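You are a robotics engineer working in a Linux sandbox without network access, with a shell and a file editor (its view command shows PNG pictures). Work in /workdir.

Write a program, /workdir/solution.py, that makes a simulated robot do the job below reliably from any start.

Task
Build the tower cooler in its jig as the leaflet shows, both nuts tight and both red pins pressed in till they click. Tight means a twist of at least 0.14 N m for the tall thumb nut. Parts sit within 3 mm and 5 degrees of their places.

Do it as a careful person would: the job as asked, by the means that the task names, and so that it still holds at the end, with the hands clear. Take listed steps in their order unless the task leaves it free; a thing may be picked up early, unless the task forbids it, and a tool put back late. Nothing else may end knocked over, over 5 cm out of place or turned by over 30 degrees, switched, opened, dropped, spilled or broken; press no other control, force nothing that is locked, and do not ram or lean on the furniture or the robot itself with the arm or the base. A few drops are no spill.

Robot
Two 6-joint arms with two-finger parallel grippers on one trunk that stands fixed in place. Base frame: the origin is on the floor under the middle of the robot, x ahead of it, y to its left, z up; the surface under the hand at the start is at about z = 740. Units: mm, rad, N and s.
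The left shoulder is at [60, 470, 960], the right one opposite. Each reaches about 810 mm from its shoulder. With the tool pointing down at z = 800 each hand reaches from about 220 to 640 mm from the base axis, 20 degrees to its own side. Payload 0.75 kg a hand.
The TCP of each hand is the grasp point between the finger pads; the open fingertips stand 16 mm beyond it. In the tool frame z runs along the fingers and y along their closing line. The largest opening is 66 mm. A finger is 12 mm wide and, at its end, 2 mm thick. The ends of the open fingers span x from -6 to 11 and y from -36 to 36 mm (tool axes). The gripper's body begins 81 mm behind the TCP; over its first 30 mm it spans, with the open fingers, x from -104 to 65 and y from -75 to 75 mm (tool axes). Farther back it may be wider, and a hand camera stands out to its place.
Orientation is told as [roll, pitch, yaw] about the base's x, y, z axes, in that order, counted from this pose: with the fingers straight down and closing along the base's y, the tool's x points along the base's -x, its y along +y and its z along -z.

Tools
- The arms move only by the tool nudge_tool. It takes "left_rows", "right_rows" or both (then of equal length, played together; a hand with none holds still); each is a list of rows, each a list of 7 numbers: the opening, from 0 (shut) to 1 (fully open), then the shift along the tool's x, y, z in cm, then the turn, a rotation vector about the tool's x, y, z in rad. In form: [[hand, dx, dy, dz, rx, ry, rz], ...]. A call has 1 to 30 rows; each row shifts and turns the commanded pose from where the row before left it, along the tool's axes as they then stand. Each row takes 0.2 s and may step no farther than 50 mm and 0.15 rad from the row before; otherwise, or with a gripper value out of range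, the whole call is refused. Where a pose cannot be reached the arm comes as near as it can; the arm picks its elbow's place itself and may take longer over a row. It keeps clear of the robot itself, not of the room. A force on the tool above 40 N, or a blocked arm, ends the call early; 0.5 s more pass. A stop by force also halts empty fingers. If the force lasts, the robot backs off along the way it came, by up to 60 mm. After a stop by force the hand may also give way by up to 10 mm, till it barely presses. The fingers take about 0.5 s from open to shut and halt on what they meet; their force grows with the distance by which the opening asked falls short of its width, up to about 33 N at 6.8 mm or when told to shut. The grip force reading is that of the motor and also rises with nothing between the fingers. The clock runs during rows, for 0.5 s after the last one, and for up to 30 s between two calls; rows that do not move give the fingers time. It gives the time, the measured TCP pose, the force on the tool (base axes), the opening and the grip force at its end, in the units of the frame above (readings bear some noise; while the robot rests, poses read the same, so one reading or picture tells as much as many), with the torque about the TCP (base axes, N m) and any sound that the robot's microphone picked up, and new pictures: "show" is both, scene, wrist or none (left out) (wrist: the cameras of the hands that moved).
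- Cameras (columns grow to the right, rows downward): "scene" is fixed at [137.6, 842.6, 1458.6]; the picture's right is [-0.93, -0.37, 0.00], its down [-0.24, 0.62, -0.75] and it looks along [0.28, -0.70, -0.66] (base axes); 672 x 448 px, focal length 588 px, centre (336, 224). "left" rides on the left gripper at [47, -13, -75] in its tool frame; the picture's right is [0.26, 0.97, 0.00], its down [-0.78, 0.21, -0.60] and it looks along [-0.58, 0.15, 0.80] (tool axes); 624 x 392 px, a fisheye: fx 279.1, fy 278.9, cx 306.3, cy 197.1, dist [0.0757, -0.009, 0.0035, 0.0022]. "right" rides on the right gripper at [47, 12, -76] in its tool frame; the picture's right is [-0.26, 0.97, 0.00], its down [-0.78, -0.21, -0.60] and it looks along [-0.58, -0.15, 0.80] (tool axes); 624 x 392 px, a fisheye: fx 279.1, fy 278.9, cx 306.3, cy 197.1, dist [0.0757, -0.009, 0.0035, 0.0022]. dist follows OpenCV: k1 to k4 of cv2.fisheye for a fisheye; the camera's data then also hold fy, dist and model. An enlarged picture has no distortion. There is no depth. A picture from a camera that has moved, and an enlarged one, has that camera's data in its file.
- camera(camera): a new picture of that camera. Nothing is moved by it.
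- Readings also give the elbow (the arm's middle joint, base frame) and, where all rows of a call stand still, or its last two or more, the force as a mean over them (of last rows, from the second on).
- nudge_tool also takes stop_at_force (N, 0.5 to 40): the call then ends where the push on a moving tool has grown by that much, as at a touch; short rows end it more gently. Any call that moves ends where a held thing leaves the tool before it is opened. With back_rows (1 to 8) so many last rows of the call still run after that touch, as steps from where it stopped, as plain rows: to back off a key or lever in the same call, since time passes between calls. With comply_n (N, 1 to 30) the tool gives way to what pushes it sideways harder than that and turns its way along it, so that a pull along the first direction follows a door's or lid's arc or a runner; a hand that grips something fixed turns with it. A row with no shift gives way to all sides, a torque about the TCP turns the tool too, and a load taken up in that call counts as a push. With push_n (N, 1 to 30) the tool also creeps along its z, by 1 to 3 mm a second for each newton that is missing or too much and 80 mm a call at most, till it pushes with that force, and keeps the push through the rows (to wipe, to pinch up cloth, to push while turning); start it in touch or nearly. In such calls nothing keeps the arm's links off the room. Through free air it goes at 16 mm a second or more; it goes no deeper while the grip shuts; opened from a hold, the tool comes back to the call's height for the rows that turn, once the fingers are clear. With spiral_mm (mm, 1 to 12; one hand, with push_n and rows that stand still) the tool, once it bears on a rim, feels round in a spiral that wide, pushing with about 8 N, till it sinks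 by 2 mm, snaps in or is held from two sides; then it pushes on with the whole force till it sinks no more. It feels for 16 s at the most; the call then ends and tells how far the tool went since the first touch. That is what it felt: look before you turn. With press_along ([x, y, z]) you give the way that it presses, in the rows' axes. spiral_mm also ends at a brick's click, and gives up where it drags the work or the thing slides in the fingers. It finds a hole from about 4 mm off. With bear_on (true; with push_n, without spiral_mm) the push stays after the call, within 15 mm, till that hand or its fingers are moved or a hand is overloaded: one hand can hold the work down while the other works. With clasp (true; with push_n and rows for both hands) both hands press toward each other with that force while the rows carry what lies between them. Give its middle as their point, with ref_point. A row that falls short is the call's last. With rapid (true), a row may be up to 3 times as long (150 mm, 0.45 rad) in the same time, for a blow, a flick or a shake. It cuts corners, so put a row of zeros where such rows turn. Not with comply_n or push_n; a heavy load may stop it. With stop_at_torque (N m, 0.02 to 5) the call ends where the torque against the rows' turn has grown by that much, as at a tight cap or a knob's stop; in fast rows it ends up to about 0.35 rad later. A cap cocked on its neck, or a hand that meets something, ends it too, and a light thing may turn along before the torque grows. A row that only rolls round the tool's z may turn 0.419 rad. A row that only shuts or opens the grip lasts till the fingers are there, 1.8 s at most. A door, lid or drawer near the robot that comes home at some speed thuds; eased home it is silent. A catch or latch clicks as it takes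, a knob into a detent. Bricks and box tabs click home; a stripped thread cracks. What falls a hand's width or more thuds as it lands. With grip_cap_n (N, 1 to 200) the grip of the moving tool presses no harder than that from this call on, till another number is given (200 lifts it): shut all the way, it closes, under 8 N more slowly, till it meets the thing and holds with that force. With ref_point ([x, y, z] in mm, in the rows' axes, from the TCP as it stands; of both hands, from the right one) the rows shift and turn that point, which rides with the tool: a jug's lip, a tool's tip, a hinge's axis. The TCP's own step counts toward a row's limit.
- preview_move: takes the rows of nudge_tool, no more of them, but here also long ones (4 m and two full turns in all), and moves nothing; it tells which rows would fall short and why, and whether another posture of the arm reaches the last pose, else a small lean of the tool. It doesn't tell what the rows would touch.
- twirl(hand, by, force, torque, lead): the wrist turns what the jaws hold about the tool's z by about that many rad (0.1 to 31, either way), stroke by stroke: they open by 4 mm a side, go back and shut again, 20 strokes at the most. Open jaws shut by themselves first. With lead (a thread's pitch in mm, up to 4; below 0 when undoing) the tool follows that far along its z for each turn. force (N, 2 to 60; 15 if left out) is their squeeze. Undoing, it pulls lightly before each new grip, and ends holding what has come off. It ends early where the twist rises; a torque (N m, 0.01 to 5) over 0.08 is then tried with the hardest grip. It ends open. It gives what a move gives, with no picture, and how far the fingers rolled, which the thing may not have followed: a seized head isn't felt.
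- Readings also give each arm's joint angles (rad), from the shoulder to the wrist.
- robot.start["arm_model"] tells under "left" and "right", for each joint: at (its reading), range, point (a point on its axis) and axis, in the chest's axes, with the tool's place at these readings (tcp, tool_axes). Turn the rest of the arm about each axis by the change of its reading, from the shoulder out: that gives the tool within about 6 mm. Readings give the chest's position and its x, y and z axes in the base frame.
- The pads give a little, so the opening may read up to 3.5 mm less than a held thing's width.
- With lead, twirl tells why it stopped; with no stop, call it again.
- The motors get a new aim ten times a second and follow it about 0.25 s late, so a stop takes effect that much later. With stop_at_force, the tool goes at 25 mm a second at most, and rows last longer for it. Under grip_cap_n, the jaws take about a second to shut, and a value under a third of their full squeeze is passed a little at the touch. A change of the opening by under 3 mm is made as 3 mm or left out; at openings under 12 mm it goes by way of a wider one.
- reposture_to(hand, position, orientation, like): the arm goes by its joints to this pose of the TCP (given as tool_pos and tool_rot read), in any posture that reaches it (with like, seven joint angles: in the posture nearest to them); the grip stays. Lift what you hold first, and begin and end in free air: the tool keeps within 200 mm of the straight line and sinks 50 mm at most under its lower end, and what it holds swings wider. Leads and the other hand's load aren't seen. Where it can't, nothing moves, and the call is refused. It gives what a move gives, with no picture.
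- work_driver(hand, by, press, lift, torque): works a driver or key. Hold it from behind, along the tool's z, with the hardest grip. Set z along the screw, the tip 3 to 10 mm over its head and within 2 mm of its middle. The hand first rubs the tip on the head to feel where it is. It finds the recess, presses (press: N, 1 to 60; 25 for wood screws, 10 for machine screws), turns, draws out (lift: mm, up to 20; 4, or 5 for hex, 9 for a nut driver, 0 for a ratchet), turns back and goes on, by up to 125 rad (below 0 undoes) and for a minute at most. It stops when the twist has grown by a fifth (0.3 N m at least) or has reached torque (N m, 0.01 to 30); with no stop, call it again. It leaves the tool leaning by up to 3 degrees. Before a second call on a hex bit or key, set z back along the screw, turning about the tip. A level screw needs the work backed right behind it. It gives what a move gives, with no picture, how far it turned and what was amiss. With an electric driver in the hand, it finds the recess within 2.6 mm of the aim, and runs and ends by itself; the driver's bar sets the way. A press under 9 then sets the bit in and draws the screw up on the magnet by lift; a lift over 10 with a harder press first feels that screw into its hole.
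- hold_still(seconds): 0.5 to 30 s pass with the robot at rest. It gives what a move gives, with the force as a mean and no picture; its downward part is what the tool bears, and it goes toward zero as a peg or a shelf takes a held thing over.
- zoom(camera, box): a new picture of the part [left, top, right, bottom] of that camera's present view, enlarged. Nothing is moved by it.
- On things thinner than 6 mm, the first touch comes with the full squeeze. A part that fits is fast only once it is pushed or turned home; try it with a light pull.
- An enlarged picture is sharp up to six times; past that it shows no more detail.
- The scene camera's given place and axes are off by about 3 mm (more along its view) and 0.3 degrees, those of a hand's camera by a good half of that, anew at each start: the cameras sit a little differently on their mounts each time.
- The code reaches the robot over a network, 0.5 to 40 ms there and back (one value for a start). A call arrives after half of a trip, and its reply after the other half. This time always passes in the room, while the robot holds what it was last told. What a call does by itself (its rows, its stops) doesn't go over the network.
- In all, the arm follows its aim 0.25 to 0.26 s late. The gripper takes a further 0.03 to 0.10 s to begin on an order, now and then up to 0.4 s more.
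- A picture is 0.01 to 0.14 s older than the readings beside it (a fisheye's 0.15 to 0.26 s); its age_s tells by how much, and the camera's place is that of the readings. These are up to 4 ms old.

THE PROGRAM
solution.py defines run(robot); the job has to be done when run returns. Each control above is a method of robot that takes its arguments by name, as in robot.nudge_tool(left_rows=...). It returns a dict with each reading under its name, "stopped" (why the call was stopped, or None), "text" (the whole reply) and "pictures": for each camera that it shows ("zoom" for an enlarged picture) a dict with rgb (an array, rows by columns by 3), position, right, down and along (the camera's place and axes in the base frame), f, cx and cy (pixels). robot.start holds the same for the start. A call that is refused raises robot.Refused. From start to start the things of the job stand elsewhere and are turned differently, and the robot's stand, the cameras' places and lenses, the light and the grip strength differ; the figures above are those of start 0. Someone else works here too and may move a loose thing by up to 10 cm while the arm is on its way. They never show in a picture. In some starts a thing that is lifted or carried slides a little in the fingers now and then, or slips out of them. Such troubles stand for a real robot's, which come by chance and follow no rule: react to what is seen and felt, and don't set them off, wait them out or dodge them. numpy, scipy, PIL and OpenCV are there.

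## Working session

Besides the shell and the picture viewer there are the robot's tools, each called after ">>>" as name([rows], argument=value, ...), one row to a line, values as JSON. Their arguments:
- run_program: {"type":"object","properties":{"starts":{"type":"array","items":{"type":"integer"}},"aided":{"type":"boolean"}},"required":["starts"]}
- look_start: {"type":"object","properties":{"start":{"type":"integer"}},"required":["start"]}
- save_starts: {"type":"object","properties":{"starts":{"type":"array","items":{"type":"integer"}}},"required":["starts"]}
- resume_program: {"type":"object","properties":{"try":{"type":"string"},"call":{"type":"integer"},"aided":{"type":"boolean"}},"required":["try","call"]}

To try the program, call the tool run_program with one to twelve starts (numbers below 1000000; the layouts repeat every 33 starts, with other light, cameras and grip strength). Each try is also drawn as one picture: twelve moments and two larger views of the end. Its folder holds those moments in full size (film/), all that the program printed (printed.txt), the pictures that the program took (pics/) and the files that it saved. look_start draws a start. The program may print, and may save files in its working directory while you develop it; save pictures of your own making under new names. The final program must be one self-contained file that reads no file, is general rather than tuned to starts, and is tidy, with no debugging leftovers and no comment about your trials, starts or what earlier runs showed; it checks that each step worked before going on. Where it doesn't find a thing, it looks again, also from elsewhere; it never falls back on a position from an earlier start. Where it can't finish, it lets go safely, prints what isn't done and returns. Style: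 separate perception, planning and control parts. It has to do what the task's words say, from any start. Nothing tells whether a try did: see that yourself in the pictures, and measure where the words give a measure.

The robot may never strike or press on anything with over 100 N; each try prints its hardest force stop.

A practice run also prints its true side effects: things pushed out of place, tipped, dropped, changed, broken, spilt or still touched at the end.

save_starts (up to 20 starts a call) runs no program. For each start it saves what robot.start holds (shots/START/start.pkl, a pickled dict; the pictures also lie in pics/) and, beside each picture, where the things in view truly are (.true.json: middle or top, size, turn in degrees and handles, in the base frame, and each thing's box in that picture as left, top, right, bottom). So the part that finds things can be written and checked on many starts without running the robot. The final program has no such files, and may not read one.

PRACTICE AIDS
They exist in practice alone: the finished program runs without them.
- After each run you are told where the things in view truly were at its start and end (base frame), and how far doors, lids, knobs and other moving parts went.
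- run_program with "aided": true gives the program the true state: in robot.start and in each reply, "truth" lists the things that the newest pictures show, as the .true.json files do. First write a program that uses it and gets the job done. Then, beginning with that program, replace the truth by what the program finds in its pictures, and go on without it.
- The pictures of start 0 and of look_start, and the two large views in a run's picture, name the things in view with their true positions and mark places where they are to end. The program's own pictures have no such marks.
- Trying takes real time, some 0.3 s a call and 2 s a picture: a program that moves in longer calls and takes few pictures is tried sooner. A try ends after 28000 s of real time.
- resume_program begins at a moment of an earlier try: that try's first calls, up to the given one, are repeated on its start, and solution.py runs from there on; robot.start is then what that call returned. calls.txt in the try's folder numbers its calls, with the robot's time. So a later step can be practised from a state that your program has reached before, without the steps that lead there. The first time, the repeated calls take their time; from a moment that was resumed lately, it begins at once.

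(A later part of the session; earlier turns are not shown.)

>>> run_program(starts=[280,313,20,21,22,23,24,25,26,27,28,29])

```text
start 280: the program ran to its end; ended at 1622 s after 1243 calls; force stops 0; side effects: none; picture: runs/041_start280/film.png
truly, at the start (base frame, mm): grooved base middle [377.0, -148.0, 755.0], turned -25.0 degrees; u-shaped heat pipe middle [543.0, -200.0, 799.0], turned -90.0 degrees; u-shaped heat pipe middle [581.0, -200.0, 799.0], turned -90.0 degrees; u-shaped heat pipe middle [617.0, -200.0, 799.0], turned -90.0 degrees; clamp bridge middle [406.0, 19.0, 758.0], turned -3.0 degrees; copper fin pack middle [596.0, 316.0, 744.0], turned 86.0 degrees; copper fin pack middle [341.0, 206.0, 744.0], turned -164.0 degrees; aluminium fin pack middle [342.0, 52.0, 744.0], turned 96.0 degrees; aluminium fin pack middle [620.0, 120.0, 744.0], turned 105.0 degrees; aluminium fin pack middle [699.0, 381.0, 744.0], turned 161.0 degrees; aluminium fin pack middle [528.0, 192.0, 744.0], turned -94.0 degrees; aluminium fin pack middle [443.0, 191.0, 744.0], turned 74.0 degrees; top cover middle [407.0, 360.0, 748.0], turned -179.0 degrees; clip-on fan middle [459.0, -280.0, 781.0], turned 115.0 degrees; clip-on fan middle [475.0, -376.0, 781.0], turned -47.0 degrees; tall thumb nut middle [361.0, -511.0, 751.0], turned -17.0 degrees
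truly, at the end (base frame, mm): grooved base middle [510.0, 0.0, 763.0], turned -90.0 degrees; u-shaped heat pipe middle [526.0, 0.0, 811.0], turned -90.0 degrees; u-shaped heat pipe middle [494.0, 0.0, 811.0], turned -90.0 degrees; u-shaped heat pipe middle [510.0, 0.0, 811.0], turned -90.0 degrees; clamp bridge middle [510.0, -1.0, 770.0], turned -90.0 degrees; copper fin pack middle [510.0, 0.0, 801.0], turned 90.0 degrees; copper fin pack middle [510.0, 0.0, 792.0], turned -90.0 degrees; aluminium fin pack middle [510.0, 0.0, 835.0], turned 90.0 degrees; aluminium fin pack middle [510.0, 0.0, 844.0], turned 90.0 degrees; aluminium fin pack middle [510.0, 0.0, 826.0], turned 90.0 degrees; aluminium fin pack middle [510.0, 0.0, 818.0], turned -90.0 degrees; aluminium fin pack middle [510.0, 0.0, 809.0], turned -90.0 degrees; top cover middle [510.0, 0.0, 856.0], turned -90.0 degrees; clip-on fan middle [534.0, -1.0, 838.0], turned 90.0 degrees; clip-on fan middle [486.0, 0.0, 837.0], turned -90.0 degrees; tall thumb nut middle [454.0, 0.0, 784.0], turned 12.0 degrees
the nut is tight, with a twist of 0.22 N m
the nut is tight, with a twist of 0.21 N m
the pin has clicked
the red pin would not go into its seat; trying again
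the pin has clicked

start 313: the program ran to its end; ended at 1515 s after 1110 calls; force stops 0; side effects: none; picture: runs/041_start313/film.png
truly, at the start (base frame, mm): grooved base middle [377.0, -148.0, 755.0], turned -25.0 degrees; u-shaped heat pipe middle [543.0, -200.0, 799.0], turned -90.0 degrees; u-shaped heat pipe middle [581.0, -200.0, 799.0], turned -90.0 degrees; u-shaped heat pipe middle [617.0, -200.0, 799.0], turned -90.0 degrees; clamp bridge middle [406.0, 19.0, 758.0], turned -3.0 degrees; copper fin pack middle [596.0, 316.0, 744.0], turned 86.0 degrees; copper fin pack middle [341.0, 206.0, 744.0], turned -164.0 degrees; aluminium fin pack middle [342.0, 52.0, 744.0], turned 96.0 degrees; aluminium fin pack middle [620.0, 120.0, 744.0], turned 105.0 degrees; aluminium fin pack middle [699.0, 381.0, 744.0], turned 161.0 degrees; aluminium fin pack middle [528.0, 192.0, 744.0], turned -94.0 degrees; aluminium fin pack middle [443.0, 192.0, 744.0], turned 74.0 degrees; top cover middle [407.0, 360.0, 748.0], turned -179.0 degrees; clip-on fan middle [459.0, -280.0, 781.0], turned 115.0 degrees; clip-on fan middle [475.0, -376.0, 781.0], turned -47.0 degrees; tall thumb nut middle [361.0, -511.0, 751.0], turned -17.0 degrees
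truly, at the end (base frame, mm): grooved base middle [510.0, 0.0, 763.0], turned -90.0 degrees; u-shaped heat pipe middle [527.0, 0.0, 811.0], turned -90.0 degrees; u-shaped heat pipe middle [495.0, 0.0, 811.0], turned -90.0 degrees; u-shaped heat pipe middle [511.0, 0.0, 811.0], turned -90.0 degrees; clamp bridge middle [510.0, 0.0, 770.0], turned -90.0 degrees; copper fin pack middle [511.0, 0.0, 801.0], turned 90.0 degrees; copper fin pack middle [511.0, 0.0, 792.0], turned -90.0 degrees; aluminium fin pack middle [511.0, 0.0, 844.0], turned 90.0 degrees; aluminium fin pack middle [511.0, 0.0, 835.0], turned 90.0 degrees; aluminium fin pack middle [511.0, 0.0, 826.0], turned 90.0 degrees; aluminium fin pack middle [511.0, 0.0, 818.0], turned -90.0 degrees; aluminium fin pack middle [511.0, 0.0, 809.0], turned -90.0 degrees; top cover middle [512.0, 0.0, 856.0], turned -90.0 degrees; clip-on fan middle [536.0, -1.0, 837.0], turned 90.0 degrees; clip-on fan middle [487.0, -1.0, 837.0], turned -90.0 degrees; tall thumb nut middle [454.0, 1.0, 784.0], turned 143.0 degrees
the nut is tight, with a twist of 0.23 N m
the nut is tight, with a twist of 0.23 N m
the aluminium pack slipped out of the right hand; trying again
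the pin has clicked
the pin has clicked

start 20: the program ran to its end; ended at 1702 s after 1190 calls; force stops 0; side effects: none; picture: runs/041_start20/film.png
truly, at the start (base frame, mm): grooved base middle [242.0, -106.0, 755.0], turned 24.0 degrees; u-shaped heat pipe middle [443.0, -300.0, 799.0], turned -90.0 degrees; u-shaped heat pipe middle [481.0, -300.0, 799.0], turned -90.0 degrees; u-shaped heat pipe middle [517.0, -300.0, 799.0], turned -90.0 degrees; clamp bridge middle [372.0, -427.0, 758.0], turned 170.0 degrees; copper fin pack middle [352.0, 321.0, 744.0], turned -131.0 degrees; copper fin pack middle [317.0, 49.0, 744.0], turned 82.0 degrees; aluminium fin pack middle [240.0, 305.0, 744.0], turned -119.0 degrees; aluminium fin pack middle [559.0, -42.0, 744.0], turned -71.0 degrees; aluminium fin pack middle [260.0, 152.0, 744.0], turned -174.0 degrees; aluminium fin pack middle [410.0, 109.0, 744.0], turned -61.0 degrees; aluminium fin pack middle [519.0, 89.0, 744.0], turned 10.0 degrees; top cover middle [482.0, 235.0, 748.0], turned -167.0 degrees; clip-on fan middle [575.0, -357.0, 781.0], turned 86.0 degrees; clip-on fan middle [291.0, -221.0, 781.0], turned 143.0 degrees; tall thumb nut middle [445.0, -198.0, 751.0], turned 106.0 degrees
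truly, at the end (base frame, mm): grooved base middle [410.0, -100.0, 763.0], turned -90.0 degrees; u-shaped heat pipe middle [393.0, -100.0, 811.0], turned -90.0 degrees; u-shaped heat pipe middle [409.0, -100.0, 811.0], turned -90.0 degrees; u-shaped heat pipe middle [425.0, -100.0, 811.0], turned -90.0 degrees; clamp bridge middle [410.0, -99.0, 770.0], turned 89.0 degrees; copper fin pack middle [410.0, -100.0, 792.0], turned -90.0 degrees; copper fin pack middle [409.0, -100.0, 801.0], turned 90.0 degrees; aluminium fin pack middle [409.0, -100.0, 826.0], turned -90.0 degrees; aluminium fin pack middle [409.0, -99.0, 844.0], turned -90.0 degrees; aluminium fin pack middle [409.0, -100.0, 809.0], turned -90.0 degrees; aluminium fin pack middle [409.0, -99.0, 835.0], turned -90.0 degrees; aluminium fin pack middle [409.0, -100.0, 818.0], turned -90.0 degrees; top cover middle [408.0, -99.0, 856.0], turned 90.0 degrees; clip-on fan middle [433.0, -99.0, 837.0], turned 90.0 degrees; clip-on fan middle [384.0, -99.0, 837.0], turned -90.0 degrees; tall thumb nut middle [354.0, -99.0, 784.0], turned 109.0 degrees
the base would not go into its seat; trying again
the base would not go into its seat; trying again
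the base would not go into its seat; trying again
the base would not go into its seat; trying again
the nut is tight, with a twist of 0.26 N m
the nut is tight, with a twist of 0.23 N m
the pin has clicked
the red pin seems to be out of reach; trying again
the red pin seems to be out of reach; trying again
the red pin seems to be out of reach; trying again
the red pin seems to be out of reach; trying again
the red pin seems to be out of reach; trying again
the red pin seems to be out of reach; trying again
the red pin seems to be out of reach; trying again
the red pin seems to be out of reach; trying again
the red pin seems to be out of reach; trying again
the red pin seems to be out of reach; trying again
Stuck('the red pin seems to be out of reach') at step 18

start 21: the program ran to its end; ended at 1236 s after 929 calls; force stops 0; side effects: none; picture: runs/041_start21/film.png
truly, at the start (base frame, mm): grooved base middle [248.0, -57.0, 755.0], turned -180.0 degrees; u-shaped heat pipe middle [443.0, -200.0, 799.0], turned -90.0 degrees; u-shaped heat pipe middle [481.0, -200.0, 799.0], turned -90.0 degrees; u-shaped heat pipe middle [517.0, -200.0, 799.0], turned -90.0 degrees; clamp bridge middle [532.0, -489.0, 758.0], turned -134.0 degrees; copper fin pack middle [511.0, 115.0, 744.0], turned -9.0 degrees; copper fin pack middle [225.0, 79.0, 744.0], turned 149.0 degrees; aluminium fin pack middle [382.0, 175.0, 744.0], turned 135.0 degrees; aluminium fin pack middle [472.0, 445.0, 744.0], turned 169.0 degrees; aluminium fin pack middle [267.0, 231.0, 744.0], turned 80.0 degrees; aluminium fin pack middle [525.0, 211.0, 744.0], turned -9.0 degrees; aluminium fin pack middle [561.0, -71.0, 744.0], turned 93.0 degrees; top cover middle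 [482.0, 313.0, 748.0], turned -99.0 degrees; clip-on fan middle [318.0, -194.0, 781.0], turned 89.0 degrees; clip-on fan middle [310.0, -369.0, 781.0], turned 153.0 degrees; tall thumb nut middle [310.0, -261.0, 751.0], turned -112.0 degrees
truly, at the end (base frame, mm): grooved base middle [410.0, 0.0, 763.0], turned 90.0 degrees; u-shaped heat pipe middle [394.0, 0.0, 811.0], turned -90.0 degrees; u-shaped heat pipe middle [410.0, 0.0, 811.0], turned -90.0 degrees; u-shaped heat pipe middle [426.0, 0.0, 811.0], turned -90.0 degrees; clamp bridge middle [410.0, 0.0, 770.0], turned 89.0 degrees; copper fin pack middle [410.0, 0.0, 801.0], turned -90.0 degrees; copper fin pack middle [411.0, 0.0, 792.0], turned -90.0 degrees; aluminium fin pack middle [411.0, 0.0, 818.0], turned -90.0 degrees; aluminium fin pack middle [411.0, 0.0, 809.0], turned -90.0 degrees; aluminium fin pack middle [411.0, 0.0, 835.0], turned -90.0 degrees; aluminium fin pack middle [411.0, 0.0, 826.0], turned -90.0 degrees; aluminium fin pack middle [410.0, 0.0, 844.0], turned 90.0 degrees; top cover middle [411.0, 0.0, 856.0], turned 90.0 degrees; clip-on fan middle [387.0, 0.0, 837.0], turned -90.0 degrees; clip-on fan middle [435.0, 0.0, 837.0], turned 90.0 degrees; tall thumb nut middle [354.0, 0.0, 784.0], turned 131.0 degrees
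the nut is tight, with a twist of 0.21 N m
the thumb nut is not where it was; trying again
the nut is tight, with a twist of 0.20 N m
the pin has clicked
the pin has clicked

start 22: the program ran to its end; ended at 1024 s after 574 calls; force stops 0; side effects: none; picture: runs/041_start22/film.png
truly, at the start (base frame, mm): grooved base middle [342.0, -90.0, 755.0], turned 55.0 degrees; u-shaped heat pipe middle [443.0, -150.0, 799.0], turned -90.0 degrees; u-shaped heat pipe middle [481.0, -150.0, 799.0], turned -90.0 degrees; u-shaped heat pipe middle [517.0, -150.0, 799.0], turned -90.0 degrees; clamp bridge middle [384.0, -292.0, 758.0], turned 104.0 degrees; copper fin pack middle [402.0, 401.0, 744.0], turned -108.0 degrees; copper fin pack middle [200.0, 213.0, 744.0], turned 97.0 degrees; aluminium fin pack middle [301.0, 360.0, 744.0], turned 71.0 degrees; aluminium fin pack middle [348.0, 194.0, 744.0], turned 141.0 degrees; aluminium fin pack middle [603.0, 407.0, 744.0], turned 71.0 degrees; aluminium fin pack middle [274.0, 31.0, 744.0], turned -19.0 degrees; aluminium fin pack middle [534.0, 274.0, 744.0], turned -27.0 degrees; top cover middle [511.0, 411.0, 748.0], turned -86.0 degrees; clip-on fan middle [393.0, -412.0, 781.0], turned -39.0 degrees; clip-on fan middle [593.0, -444.0, 781.0], turned 107.0 degrees; tall thumb nut middle [254.0, -181.0, 751.0], turned -22.0 degrees
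truly, at the end (base frame, mm): grooved base middle [410.0, 50.0, 763.0], turned 89.0 degrees; u-shaped heat pipe middle [394.0, 50.0, 811.0], turned -90.0 degrees; u-shaped heat pipe middle [410.0, 50.0, 811.0], turned -90.0 degrees; u-shaped heat pipe middle [426.0, 50.0, 811.0], turned -90.0 degrees; clamp bridge middle [410.0, 49.0, 770.0], turned -91.0 degrees; copper fin pack middle [410.0, 49.0, 792.0], turned 90.0 degrees; copper fin pack middle [200.0, 213.0, 744.0], turned 97.0 degrees; aluminium fin pack middle [301.0, 360.0, 744.0], turned 71.0 degrees; aluminium fin pack middle [348.0, 194.0, 744.0], turned 141.0 degrees; aluminium fin pack middle [603.0, 407.0, 744.0], turned 71.0 degrees; aluminium fin pack middle [274.0, 31.0, 744.0], turned -19.0 degrees; aluminium fin pack middle [534.0, 274.0, 744.0], turned -27.0 degrees; top cover middle [511.0, 411.0, 748.0], turned -86.0 degrees; clip-on fan middle [393.0, -412.0, 781.0], turned -39.0 degrees; clip-on fan middle [593.0, -444.0, 781.0], turned 107.0 degrees; tall thumb nut middle [354.0, 51.0, 784.0], turned 168.0 degrees
the nut is tight, with a twist of 0.27 N m
the nut is tight, with a twist of 0.28 N m
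the copper pack seems to be out of reach; trying again
the copper pack seems to be out of reach; trying again
the copper pack seems to be out of reach; trying again
the copper pack seems to be out of reach; trying again
the copper pack seems to be out of reach; trying again
the copper pack seems to be out of reach; trying again
the copper pack seems to be out of reach; trying again
the copper pack seems to be out of reach; trying again
the copper pack seems to be out of reach; trying again
the copper pack seems to be out of reach; trying again
Stuck('the copper pack seems to be out of reach') at step 8

start 23: the program ran to its end; ended at 1346 s after 976 calls; force stops 0; side effects: none; picture: runs/041_start23/film.png
truly, at the start (base frame, mm): grooved base middle [291.0, -85.0, 755.0], turned 28.0 degrees; u-shaped heat pipe middle [493.0, -200.0, 799.0], turned -90.0 degrees; u-shaped heat pipe middle [531.0, -200.0, 799.0], turned -90.0 degrees; u-shaped heat pipe middle [567.0, -200.0, 799.0], turned -90.0 degrees; clamp bridge middle [320.0, -267.0, 758.0], turned -150.0 degrees; copper fin pack middle [536.0, 356.0, 744.0], turned -59.0 degrees; copper fin pack middle [294.0, 217.0, 744.0], turned -104.0 degrees; aluminium fin pack middle [305.0, 368.0, 744.0], turned 132.0 degrees; aluminium fin pack middle [386.0, 216.0, 744.0], turned -67.0 degrees; aluminium fin pack middle [293.0, 48.0, 744.0], turned 176.0 degrees; aluminium fin pack middle [505.0, 188.0, 744.0], turned 130.0 degrees; aluminium fin pack middle [418.0, 384.0, 744.0], turned 108.0 degrees; top cover middle [659.0, 360.0, 748.0], turned -44.0 degrees; clip-on fan middle [476.0, -402.0, 781.0], turned -39.0 degrees; clip-on fan middle [484.0, -517.0, 781.0], turned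 39.0 degrees; tall thumb nut middle [411.0, -196.0, 751.0], turned 25.0 degrees
truly, at the end (base frame, mm): grooved base middle [460.0, 0.0, 763.0], turned 89.0 degrees; u-shaped heat pipe middle [444.0, 0.0, 811.0], turned -90.0 degrees; u-shaped heat pipe middle [460.0, 0.0, 811.0], turned -90.0 degrees; u-shaped heat pipe middle [476.0, 0.0, 811.0], turned -90.0 degrees; clamp bridge middle [460.0, -1.0, 770.0], turned 89.0 degrees; copper fin pack middle [461.0, 0.0, 801.0], turned 90.0 degrees; copper fin pack middle [461.0, 0.0, 792.0], turned 90.0 degrees; aluminium fin pack middle [461.0, 0.0, 809.0], turned -90.0 degrees; aluminium fin pack middle [460.0, 0.0, 818.0], turned 90.0 degrees; aluminium fin pack middle [461.0, 0.0, 835.0], turned -90.0 degrees; aluminium fin pack middle [461.0, 0.0, 844.0], turned 90.0 degrees; aluminium fin pack middle [460.0, 0.0, 826.0], turned -90.0 degrees; top cover middle [461.0, 0.0, 856.0], turned -90.0 degrees; clip-on fan middle [436.0, 0.0, 837.0], turned -90.0 degrees; clip-on fan middle [485.0, 0.0, 837.0], turned 90.0 degrees; tall thumb nut middle [516.0, -1.0, 784.0], turned -144.0 degrees
the nut is tight, with a twist of 0.26 N m
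the nut is tight, with a twist of 0.22 N m
the copper pack is not where it was; trying again
the pin has clicked
the pin has clicked

start 24: the program ran to its end; ended at 1251 s after 962 calls; force stops 0; side effects: none; picture: runs/041_start24/film.png
truly, at the start (base frame, mm): grooved base middle [331.0, -361.0, 755.0], turned 178.0 degrees; u-shaped heat pipe middle [493.0, -300.0, 799.0], turned -90.0 degrees; u-shaped heat pipe middle [531.0, -300.0, 799.0], turned -90.0 degrees; u-shaped heat pipe middle [567.0, -300.0, 799.0], turned -90.0 degrees; clamp bridge middle [452.0, -436.0, 758.0], turned 49.0 degrees; copper fin pack middle [612.0, 231.0, 744.0], turned 107.0 degrees; copper fin pack middle [300.0, 75.0, 744.0], turned 137.0 degrees; aluminium fin pack middle [362.0, 325.0, 744.0], turned -156.0 degrees; aluminium fin pack middle [313.0, -122.0, 744.0], turned 29.0 degrees; aluminium fin pack middle [343.0, 217.0, 744.0], turned -77.0 degrees; aluminium fin pack middle [444.0, 108.0, 744.0], turned -171.0 degrees; aluminium fin pack middle [540.0, 12.0, 744.0], turned -17.0 degrees; top cover middle [496.0, 267.0, 748.0], turned -136.0 degrees; clip-on fan middle [353.0, -561.0, 781.0], turned -141.0 degrees; clip-on fan middle [603.0, -168.0, 781.0], turned -98.0 degrees; tall thumb nut middle [246.0, -363.0, 751.0], turned 13.0 degrees
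truly, at the end (base frame, mm): grooved base middle [460.0, -100.0, 763.0], turned 90.0 degrees; u-shaped heat pipe middle [476.0, -100.0, 811.0], turned 90.0 degrees; u-shaped heat pipe middle [444.0, -100.0, 811.0], turned 90.0 degrees; u-shaped heat pipe middle [460.0, -100.0, 811.0], turned 90.0 degrees; clamp bridge middle [460.0, -100.0, 770.0], turned -91.0 degrees; copper fin pack middle [460.0, -100.0, 801.0], turned 90.0 degrees; copper fin pack middle [460.0, -100.0, 792.0], turned 90.0 degrees; aluminium fin pack middle [460.0, -100.0, 818.0], turned -90.0 degrees; aluminium fin pack middle [460.0, -100.0, 809.0], turned 90.0 degrees; aluminium fin pack middle [460.0, -100.0, 826.0], turned 90.0 degrees; aluminium fin pack middle [460.0, -100.0, 835.0], turned 90.0 degrees; aluminium fin pack middle [461.0, -100.0, 844.0], turned -90.0 degrees; top cover middle [461.0, -100.0, 856.0], turned 90.0 degrees; clip-on fan middle [485.0, -101.0, 837.0], turned 90.0 degrees; clip-on fan middle [436.0, -101.0, 837.0], turned -90.0 degrees; tall thumb nut middle [516.0, -100.0, 784.0], turned -81.0 degrees
the nut is tight, with a twist of 0.22 N m
the nut is tight, with a twist of 0.21 N m
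the left arm was stopped: stopped in row 1 (left hand): the held thing left the tool; the commanded pose is now the measured one; trying again
the copper pack is not where it was; trying again
the pin has clicked
the pin has clicked

start 25: the program ran to its end; ended at 1673 s after 1245 calls; force stops 0; side effects: none; picture: runs/041_start25/film.png
truly, at the start (base frame, mm): grooved base middle [444.0, -156.0, 755.0], turned -155.0 degrees; u-shaped heat pipe middle [543.0, -200.0, 799.0], turned -90.0 degrees; u-shaped heat pipe middle [581.0, -200.0, 799.0], turned -90.0 degrees; u-shaped heat pipe middle [617.0, -200.0, 799.0], turned -90.0 degrees; clamp bridge middle [417.0, -376.0, 758.0], turned 175.0 degrees; copper fin pack middle [476.0, 299.0, 744.0], turned 9.0 degrees; copper fin pack middle [361.0, 246.0, 744.0], turned -116.0 degrees; aluminium fin pack middle [356.0, 33.0, 744.0], turned 158.0 degrees; aluminium fin pack middle [369.0, 129.0, 744.0], turned -14.0 degrees; aluminium fin pack middle [335.0, 391.0, 744.0], turned 96.0 degrees; aluminium fin pack middle [625.0, 208.0, 744.0], turned -75.0 degrees; aluminium fin pack middle [639.0, 82.0, 744.0], turned 85.0 degrees; top cover middle [725.0, 317.0, 748.0], turned -46.0 degrees; clip-on fan middle [329.0, -377.0, 781.0], turned 123.0 degrees; clip-on fan middle [509.0, -434.0, 781.0], turned -100.0 degrees; tall thumb nut middle [487.0, -365.0, 751.0], turned -2.0 degrees
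truly, at the end (base frame, mm): grooved base middle [510.0, 0.0, 763.0], turned -90.0 degrees; u-shaped heat pipe middle [494.0, 0.0, 811.0], turned -90.0 degrees; u-shaped heat pipe middle [510.0, 0.0, 811.0], turned -90.0 degrees; u-shaped heat pipe middle [526.0, 0.0, 811.0], turned -90.0 degrees; clamp bridge middle [510.0, 0.0, 770.0], turned 90.0 degrees; copper fin pack middle [510.0, 0.0, 801.0], turned -90.0 degrees; copper fin pack middle [510.0, 0.0, 792.0], turned 89.0 degrees; aluminium fin pack middle [510.0, 0.0, 818.0], turned 90.0 degrees; aluminium fin pack middle [511.0, 0.0, 835.0], turned -90.0 degrees; aluminium fin pack middle [510.0, 0.0, 809.0], turned -90.0 degrees; aluminium fin pack middle [511.0, 0.0, 844.0], turned -90.0 degrees; aluminium fin pack middle [510.0, 0.0, 826.0], turned 90.0 degrees; top cover middle [511.0, 0.0, 856.0], turned -90.0 degrees; clip-on fan middle [535.0, 0.0, 837.0], turned 90.0 degrees; clip-on fan middle [486.0, 0.0, 837.0], turned -90.0 degrees; tall thumb nut middle [566.0, 0.0, 784.0], turned 40.0 degrees
the nut is tight, with a twist of 0.21 N m
the thumb nut slipped out of the right hand; trying again
the nut is tight, with a twist of 0.26 N m
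the aluminium pack is not where it was; trying again
the pin has clicked
the pin has clicked

start 26: the program ran to its end; ended at 1252 s after 923 calls; force stops 0; side effects: none; picture: runs/041_start26/film.png
truly, at the start (base frame, mm): grooved base middle [372.0, -230.0, 755.0], turned -5.0 degrees; u-shaped heat pipe middle [443.0, -200.0, 799.0], turned -90.0 degrees; u-shaped heat pipe middle [481.0, -200.0, 799.0], turned -90.0 degrees; u-shaped heat pipe middle [517.0, -200.0, 799.0], turned -90.0 degrees; clamp bridge middle [252.0, -29.0, 758.0], turned 42.0 degrees; copper fin pack middle [540.0, 146.0, 744.0], turned -40.0 degrees; copper fin pack middle [256.0, 107.0, 744.0], turned -56.0 degrees; aluminium fin pack middle [299.0, 383.0, 744.0], turned 92.0 degrees; aluminium fin pack middle [467.0, 340.0, 744.0], turned -16.0 degrees; aluminium fin pack middle [309.0, 236.0, 744.0], turned 92.0 degrees; aluminium fin pack middle [411.0, 207.0, 744.0], turned 153.0 degrees; aluminium fin pack middle [579.0, 336.0, 744.0], turned -81.0 degrees; top cover middle [562.0, 1.0, 748.0], turned 91.0 degrees; clip-on fan middle [287.0, -332.0, 781.0], turned 20.0 degrees; clip-on fan middle [447.0, -369.0, 781.0], turned 122.0 degrees; tall thumb nut middle [680.0, -288.0, 751.0], turned -17.0 degrees
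truly, at the end (base frame, mm): grooved base middle [410.0, 0.0, 763.0], turned 90.0 degrees; u-shaped heat pipe middle [410.0, 0.0, 811.0], turned 90.0 degrees; u-shaped heat pipe middle [426.0, 0.0, 811.0], turned 90.0 degrees; u-shaped heat pipe middle [394.0, 0.0, 811.0], turned -90.0 degrees; clamp bridge middle [410.0, 1.0, 770.0], turned 90.0 degrees; copper fin pack middle [410.0, 0.0, 801.0], turned -90.0 degrees; copper fin pack middle [410.0, 0.0, 792.0], turned 90.0 degrees; aluminium fin pack middle [410.0, 0.0, 844.0], turned -90.0 degrees; aluminium fin pack middle [410.0, 0.0, 809.0], turned 90.0 degrees; aluminium fin pack middle [410.0, 0.0, 835.0], turned -90.0 degrees; aluminium fin pack middle [411.0, 0.0, 818.0], turned -90.0 degrees; aluminium fin pack middle [410.0, 0.0, 826.0], turned -90.0 degrees; top cover middle [411.0, 0.0, 856.0], turned 90.0 degrees; clip-on fan middle [386.0, -1.0, 837.0], turned -90.0 degrees; clip-on fan middle [435.0, -1.0, 837.0], turned 90.0 degrees; tall thumb nut middle [354.0, 1.0, 784.0], turned 157.0 degrees
the nut is tight, with a twist of 0.22 N m
the nut is tight, with a twist of 0.21 N m
the fan would not go into its seat; trying again
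the red pin lies otherwise than it seemed; trying again
the pin has clicked
the pin has clicked

start 27: the program ran to its end; ended at 1197 s after 878 calls; force stops 0; side effects: none; picture: runs/041_start27/film.png
truly, at the start (base frame, mm): grooved base middle [310.0, -175.0, 755.0], turned 76.0 degrees; u-shaped heat pipe middle [443.0, -200.0, 799.0], turned -90.0 degrees; u-shaped heat pipe middle [481.0, -200.0, 799.0], turned -90.0 degrees; u-shaped heat pipe middle [517.0, -200.0, 799.0], turned -90.0 degrees; clamp bridge middle [270.0, 34.0, 758.0], turned -16.0 degrees; copper fin pack middle [455.0, 370.0, 744.0], turned -75.0 degrees; copper fin pack middle [295.0, 187.0, 744.0], turned -86.0 degrees; aluminium fin pack middle [239.0, 305.0, 744.0], turned -127.0 degrees; aluminium fin pack middle [542.0, -58.0, 744.0], turned -168.0 degrees; aluminium fin pack middle [360.0, 344.0, 744.0], turned -60.0 degrees; aluminium fin pack middle [404.0, 136.0, 744.0], turned -142.0 degrees; aluminium fin pack middle [528.0, 156.0, 744.0], turned 120.0 degrees; top cover middle [658.0, 246.0, 748.0], turned -175.0 degrees; clip-on fan middle [674.0, -339.0, 781.0], turned 152.0 degrees; clip-on fan middle [296.0, -384.0, 781.0], turned 123.0 degrees; tall thumb nut middle [324.0, -257.0, 751.0], turned 153.0 degrees
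truly, at the end (base frame, mm): grooved base middle [410.0, 0.0, 763.0], turned 90.0 degrees; u-shaped heat pipe middle [395.0, 0.0, 811.0], turned -90.0 degrees; u-shaped heat pipe middle [427.0, 0.0, 811.0], turned 90.0 degrees; u-shaped heat pipe middle [411.0, 0.0, 811.0], turned -90.0 degrees; clamp bridge middle [410.0, 0.0, 770.0], turned 89.0 degrees; copper fin pack middle [410.0, 0.0, 801.0], turned 90.0 degrees; copper fin pack middle [411.0, 0.0, 792.0], turned 90.0 degrees; aluminium fin pack middle [411.0, 0.0, 835.0], turned -90.0 degrees; aluminium fin pack middle [411.0, 0.0, 844.0], turned -90.0 degrees; aluminium fin pack middle [411.0, 0.0, 818.0], turned 90.0 degrees; aluminium fin pack middle [411.0, 0.0, 826.0], turned -90.0 degrees; aluminium fin pack middle [411.0, 0.0, 809.0], turned 90.0 degrees; top cover middle [411.0, 0.0, 856.0], turned 90.0 degrees; clip-on fan middle [387.0, 0.0, 837.0], turned -90.0 degrees; clip-on fan middle [435.0, 0.0, 837.0], turned 90.0 degrees; tall thumb nut middle [354.0, 0.0, 784.0], turned 144.0 degrees
the nut is tight, with a twist of 0.27 N m
the nut is tight, with a twist of 0.21 N m
the pin has clicked
the red pin is not where it was; trying again
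the pin has clicked

start 28: the program ran to its end; ended at 1169 s after 902 calls; force stops 0; side effects: none; picture: runs/041_start28/film.png
truly, at the start (base frame, mm): grooved base middle [264.0, -2.0, 755.0], turned -38.0 degrees; u-shaped heat pipe middle [443.0, -200.0, 799.0], turned -90.0 degrees; u-shaped heat pipe middle [481.0, -200.0, 799.0], turned -90.0 degrees; u-shaped heat pipe middle [517.0, -200.0, 799.0], turned -90.0 degrees; clamp bridge middle [317.0, -181.0, 758.0], turned 146.0 degrees; copper fin pack middle [544.0, 106.0, 744.0], turned 28.0 degrees; copper fin pack middle [231.0, 209.0, 744.0], turned -27.0 degrees; aluminium fin pack middle [242.0, 344.0, 744.0], turned 140.0 degrees; aluminium fin pack middle [340.0, 132.0, 744.0], turned -111.0 degrees; aluminium fin pack middle [335.0, 276.0, 744.0], turned -87.0 degrees; aluminium fin pack middle [476.0, 223.0, 744.0], turned 125.0 degrees; aluminium fin pack middle [605.0, 258.0, 744.0], turned -57.0 degrees; top cover middle [437.0, 333.0, 748.0], turned 166.0 degrees; clip-on fan middle [410.0, -464.0, 781.0], turned 10.0 degrees; clip-on fan middle [404.0, -311.0, 781.0], turned -44.0 degrees; tall thumb nut middle [325.0, -341.0, 751.0], turned 87.0 degrees
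truly, at the end (base frame, mm): grooved base middle [410.0, 0.0, 763.0], turned 89.0 degrees; u-shaped heat pipe middle [394.0, 0.0, 811.0], turned -90.0 degrees; u-shaped heat pipe middle [410.0, 0.0, 811.0], turned -90.0 degrees; u-shaped heat pipe middle [426.0, 0.0, 811.0], turned -90.0 degrees; clamp bridge middle [410.0, 0.0, 770.0], turned -91.0 degrees; copper fin pack middle [410.0, 0.0, 801.0], turned -90.0 degrees; copper fin pack middle [410.0, 0.0, 792.0], turned 90.0 degrees; aluminium fin pack middle [410.0, 0.0, 818.0], turned -90.0 degrees; aluminium fin pack middle [410.0, 0.0, 826.0], turned 90.0 degrees; aluminium fin pack middle [410.0, 0.0, 835.0], turned 90.0 degrees; aluminium fin pack middle [410.0, 0.0, 809.0], turned -90.0 degrees; aluminium fin pack middle [409.0, 0.0, 844.0], turned -90.0 degrees; top cover middle [409.0, 0.0, 856.0], turned -90.0 degrees; clip-on fan middle [385.0, -1.0, 837.0], turned -90.0 degrees; clip-on fan middle [434.0, 0.0, 837.0], turned 90.0 degrees; tall thumb nut middle [354.0, 1.0, 784.0], turned 122.0 degrees
the nut is tight, with a twist of 0.23 N m
the nut is tight, with a twist of 0.18 N m
the pin has clicked
the pin has clicked

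start 29: the program ran to its end; ended at 1110 s after 863 calls; force stops 0; side effects: none; picture: runs/041_start29/film.png
truly, at the start (base frame, mm): grooved base middle [214.0, -163.0, 755.0], turned -169.0 degrees; u-shaped heat pipe middle [443.0, -300.0, 799.0], turned -90.0 degrees; u-shaped heat pipe middle [481.0, -300.0, 799.0], turned -90.0 degrees; u-shaped heat pipe middle [517.0, -300.0, 799.0], turned -90.0 degrees; clamp bridge middle [350.0, -245.0, 758.0], turned 16.0 degrees; copper fin pack middle [441.0, 206.0, 744.0], turned -99.0 degrees; copper fin pack middle [310.0, 54.0, 744.0], turned 21.0 degrees; aluminium fin pack middle [251.0, 201.0, 744.0], turned -105.0 degrees; aluminium fin pack middle [439.0, 68.0, 744.0], turned 15.0 degrees; aluminium fin pack middle [337.0, 204.0, 744.0], turned -91.0 degrees; aluminium fin pack middle [614.0, 273.0, 744.0], turned 145.0 degrees; aluminium fin pack middle [560.0, -38.0, 744.0], turned -77.0 degrees; top cover middle [565.0, 179.0, 748.0], turned 176.0 degrees; clip-on fan middle [453.0, -472.0, 781.0], turned 129.0 degrees; clip-on fan middle [656.0, -297.0, 781.0], turned 85.0 degrees; tall thumb nut middle [252.0, -473.0, 751.0], turned 138.0 degrees
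truly, at the end (base frame, mm): grooved base middle [410.0, -100.0, 763.0], turned -90.0 degrees; u-shaped heat pipe middle [394.0, -100.0, 811.0], turned -90.0 degrees; u-shaped heat pipe middle [410.0, -100.0, 811.0], turned -90.0 degrees; u-shaped heat pipe middle [426.0, -100.0, 811.0], turned -90.0 degrees; clamp bridge middle [410.0, -100.0, 770.0], turned 90.0 degrees; copper fin pack middle [410.0, -101.0, 801.0], turned 90.0 degrees; copper fin pack middle [410.0, -101.0, 792.0], turned -90.0 degrees; aluminium fin pack middle [410.0, -101.0, 835.0], turned -90.0 degrees; aluminium fin pack middle [410.0, -101.0, 818.0], turned -90.0 degrees; aluminium fin pack middle [410.0, -101.0, 809.0], turned 90.0 degrees; aluminium fin pack middle [410.0, -101.0, 826.0], turned 90.0 degrees; aluminium fin pack middle [410.0, -101.0, 844.0], turned -90.0 degrees; top cover middle [409.0, -101.0, 856.0], turned 90.0 degrees; clip-on fan middle [434.0, -100.0, 837.0], turned 90.0 degrees; clip-on fan middle [384.0, -101.0, 837.0], turned -90.0 degrees; tall thumb nut middle [354.0, -100.0, 784.0], turned 107.0 degrees
the nut is tight, with a twist of 0.24 N m
the nut is tight, with a twist of 0.24 N m
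the pin has clicked
the pin has clicked
```

```bash
cd /workdir; for s in 20 22; do echo "== $s"; grep "MOVE\|DRAG\|RESCUE\|TROUBLE\|CHECKPOINT\|wiped" runs/041_start$s/log.txt | cut -c1-170 | awk -v s=$s 's==22 && NR<45 || s==20 && (NR<32 || /pin|CHECKPOINT 1[78]|wiped/)' | head -60; done; grep -h "twists\|nut height\|screw " runs/041_start{280,313,25}/log.txt | cut -c1-200
```

```text
== 20
[77 164] CHECKPOINT 0 call 77 cpu 29 wall 325
[77 164] MOVE base [ 247.45 -103.21  754.88] right direct 0.5 lean 0.0 0.0
[136 236] TROUBLE Mishap('the base would not go into its seat') 
[146 249] MOVE base [ 306.4  -319.84  755.  ] right direct 0.5 lean 0.0 0.0
[208 320] TROUBLE Mishap('the base would not go into its seat') 
[217 332] MOVE base [ 260.34 -300.18  755.  ] right direct 6.5 lean 0.0 0.0
[275 396] TROUBLE Mishap('the base would not go into its seat') 
[284 407] MOVE base [ 306.38 -364.64  755.  ] right direct 6.5 lean 0.0 0.0
[345 471] TROUBLE Mishap('the base would not go into its seat') 
[354 484] MOVE base [ 304.31 -320.71  755.  ] right direct 9.2 lean 14.0 14.0
[420 552] CHECKPOINT 1 call 420 cpu 47 wall 980
[420 552] MOVE heat pipe [ 525.06 -294.75  798.59] right direct 0.0 lean 0.0 0.0
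[448 578] CHECKPOINT 2 call 448 cpu 49 wall 1016
[448 578] MOVE heat pipe [ 488.2  -295.01  798.69] right direct 0.1 lean 7.0 7.0
[478 607] CHECKPOINT 3 call 478 cpu 50 wall 1061
[478 607] MOVE heat pipe [ 451.29 -295.25  798.78] right direct 0.1 lean 7.0 7.0
[507 632] CHECKPOINT 4 call 507 cpu 52 wall 1103
[510 632] MOVE bridge [ 380.09 -422.15  757.85] right direct 7.3 lean 42.0 42.0
[540 663] CHECKPOINT 5 call 540 cpu 56 wall 1160
[540 663] MOVE thumb nut [ 451.66 -192.94  750.87] right direct 5.4 lean 30.0 60.0
[632 829] CHECKPOINT 6 call 632 cpu 61 wall 1418
[632 829] MOVE thumb nut [ 263.65 -509.97  750.99] right direct 8.5 lean 21.0 75.0
[731 1004] CHECKPOINT 7 call 731 cpu 64 wall 1689
[731 1004] MOVE copper pack [350.67 324.99 744.3 ] left direct 2.6 lean 35.0 35.0
[768 1039] CHECKPOINT 8 call 768 cpu 67 wall 1745
[768 1039] MOVE copper pack [320.39  52.73 744.2 ] left direct 2.8 lean 35.0 35.0
[803 1070] CHECKPOINT 9 call 803 cpu 69 wall 1793
[803 1070] MOVE aluminium pack [261.76 154.5  744.26] left direct 2.5 lean 35.0 35.0
[835 1102] CHECKPOINT 10 call 835 cpu 72 wall 1852
[835 1102] MOVE aluminium pack [522.61  95.6  744.3 ] left direct 2.6 lean 35.0 35.0
[869 1145] CHECKPOINT 11 call 869 cpu 74 wall 1923
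[1046 1325] CHECKPOINT 17 call 1046 cpu 88 wall 2292
[1047 1325] MOVE red pin [ 226.87 -381.59  747.04] right direct 4.7 lean 45.0 45.0
[1088 1373] CHECKPOINT 18 call 1088 cpu 92 wall 2478
[1106 1414] TROUBLE Misplaced('the red pin seems to be out of reach') 
[1115 1444] TROUBLE Misplaced('the red pin seems to be out of reach') 
[1124 1473] TROUBLE Misplaced('the red pin seems to be out of reach') 
[1133 1502] TROUBLE Misplaced('the red pin seems to be out of reach') 
[1142 1533] TROUBLE Misplaced('the red pin seems to be out of reach') 
[1151 1563] TROUBLE Misplaced('the red pin seems to be out of reach') 
[1160 1592] TROUBLE Misplaced('the red pin seems to be out of reach') 
[1169 1622] TROUBLE Misplaced('the red pin seems to be out of reach') 
[1178 1652] TROUBLE Misplaced('the red pin seems to be out of reach') 
[1187 1681] TROUBLE Misplaced('the red pin seems to be out of reach') 
== 22
[36 60] CHECKPOINT 0 call 36 cpu 17 wall 151
[36 60] MOVE base [346.51 -92.11 754.99] right direct 3.2 lean 21.0 21.0
[69 102] CHECKPOINT 1 call 69 cpu 20 wall 232
[69 102] MOVE heat pipe [ 520.74 -152.04  798.57] right direct 1.6 lean 28.0 28.0
[98 129] CHECKPOINT 2 call 98 cpu 21 wall 288
[98 129] MOVE heat pipe [ 483.99 -152.16  798.55] right direct 1.0 lean 21.0 21.0
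[131 158] CHECKPOINT 3 call 131 cpu 22 wall 335
[131 158] MOVE heat pipe [ 447.08 -151.86  798.49] right direct 0.9 lean 21.0 21.0
[162 186] CHECKPOINT 4 call 162 cpu 24 wall 381
[165 186] MOVE bridge [ 386.5  -295.26  757.85] right direct 1.1 lean 21.0 21.0
[193 218] CHECKPOINT 5 call 193 cpu 27 wall 445
[193 218] MOVE thumb nut [ 257.98 -182.66  751.  ] right relay 4.4 [268.47 -83.47 751.  ] lean 0.0 90.0
[214 247] MOVE thumb nut [278.4  -94.88 751.  ] right direct 4.3 lean 45.0 45.0
[304 415] CHECKPOINT 6 call 304 cpu 35 wall 807
[304 415] MOVE thumb nut [ 631.42 -187.48  750.98] right relay 6.6 [258.76 -65.06 751.  ] lean 16.0 95.0
[322 445] MOVE thumb nut [263.68 -51.24 751.  ] left direct 4.5 lean 45.0 45.0
[443 663] CHECKPOINT 7 call 443 cpu 45 wall 1224
[443 663] MOVE copper pack [406.44 397.87 744.19] left direct 0.1 lean 0.0 0.0
[480 704] CHECKPOINT 8 call 480 cpu 48 wall 1288
[480 704] TROUBLE Misplaced('the copper pack seems to be out of reach') 
[490 738] TROUBLE Misplaced('the copper pack seems to be out of reach') 
[500 773] TROUBLE Misplaced('the copper pack seems to be out of reach') 
[510 809] TROUBLE Misplaced('the copper pack seems to be out of reach') 
[520 842] TROUBLE Misplaced('the copper pack seems to be out of reach') 
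[530 876] TROUBLE Misplaced('the copper pack seems to be out of reach') 
[540 910] TROUBLE Misplaced('the copper pack seems to be out of reach') 
[550 944] TROUBLE Misplaced('the copper pack seems to be out of reach') 
[560 978] TROUBLE Misplaced('the copper pack seems to be out of reach') 
[570 1010] TROUBLE Misplaced('the copper pack seems to be out of reach') 
[236 282] screw left 165.0 9.060173201730095 578.9282568437434
[328 452] twists -0.03 0.03 [0.03 0.22 0.21 0.25]
[331 458] nut height 0.2819673580563631
[396 583] screw left 20.0 29.096365970971124 585.5129748836187
[682 980] twists 0.3 0.07 [0.01]
[729 1031] twists -0.16 0.07 [ 0.01 -0.02  0.22  0.17  0.    0.15  0.13  0.17  0.01  0.21]
[732 1036] nut height 0.7296580623186628
[220 273] screw left 165.0 9.100514301695046 578.1019123958322
[291 418] twists 0.46 0.03 [0.18 0.25 0.23]
[294 423] nut height 0.18490112972475004
[358 555] screw left 20.0 29.15324341998487 584.7294231581941
[669 990] twists -0.09 0.06 [0.18 0.19 0.19 0.04 0.2  0.04 0.27 0.23]
[672 995] nut height 0.29933763621127696
[267 357] screw right 165.0 9.938161684312602 578.901083322634
[331 485] twists 0.56 0.05 [0.14 0.26 0.11 0.21]
[334 490] nut height -0.34440049716187104
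[414 620] screw right 25.0 29.96126669026478 586.0136559311774
[769 1092] twists 0.55 0.2 [0.26 0.18 0.16 0.15 0.11 0.76]
[772 1098] nut height -0.37875283857789555
```

View /workdir/runs/041_start22/film.png

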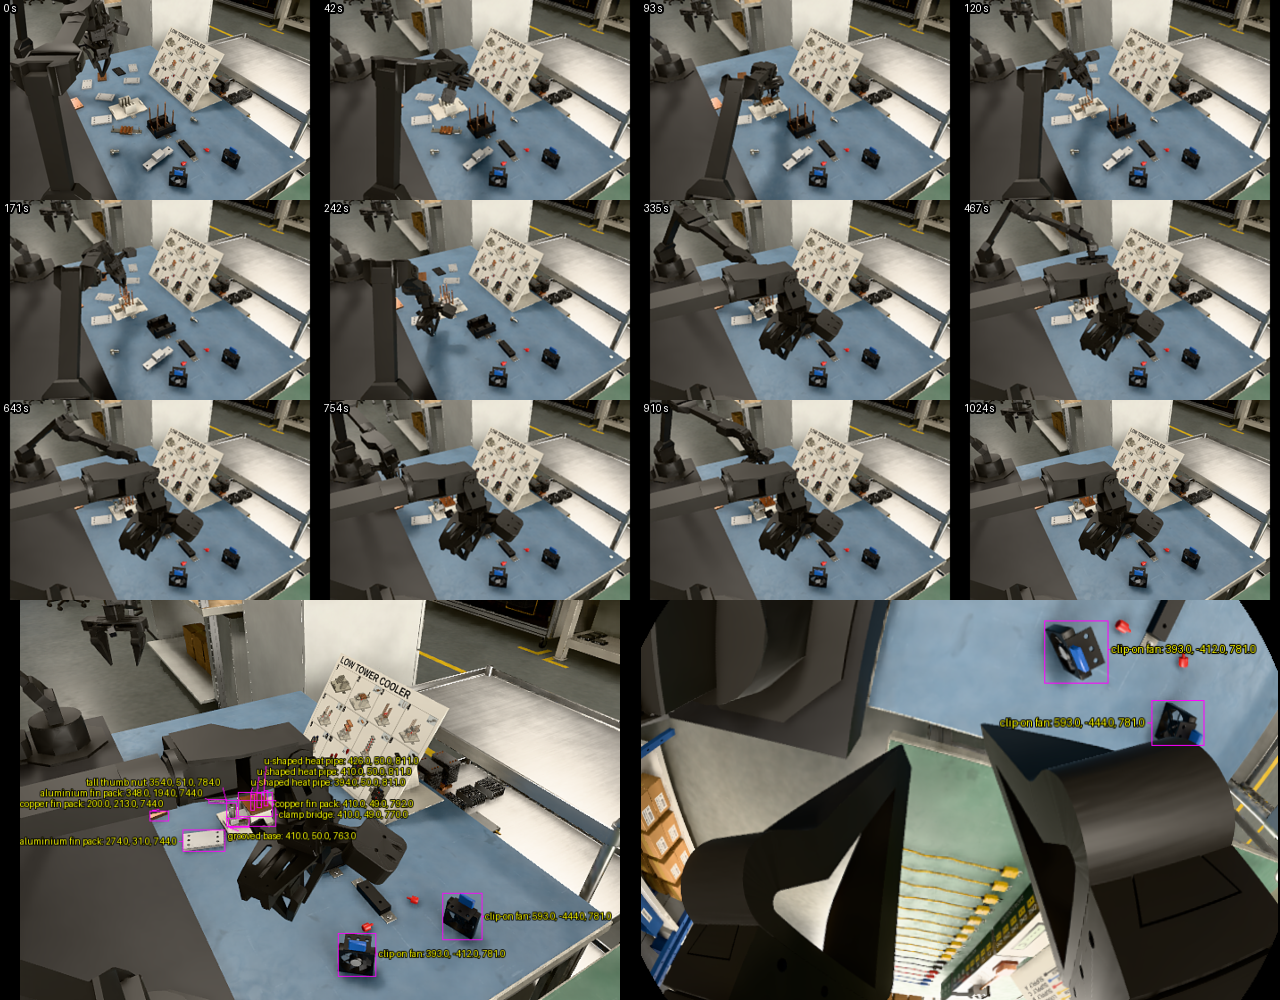

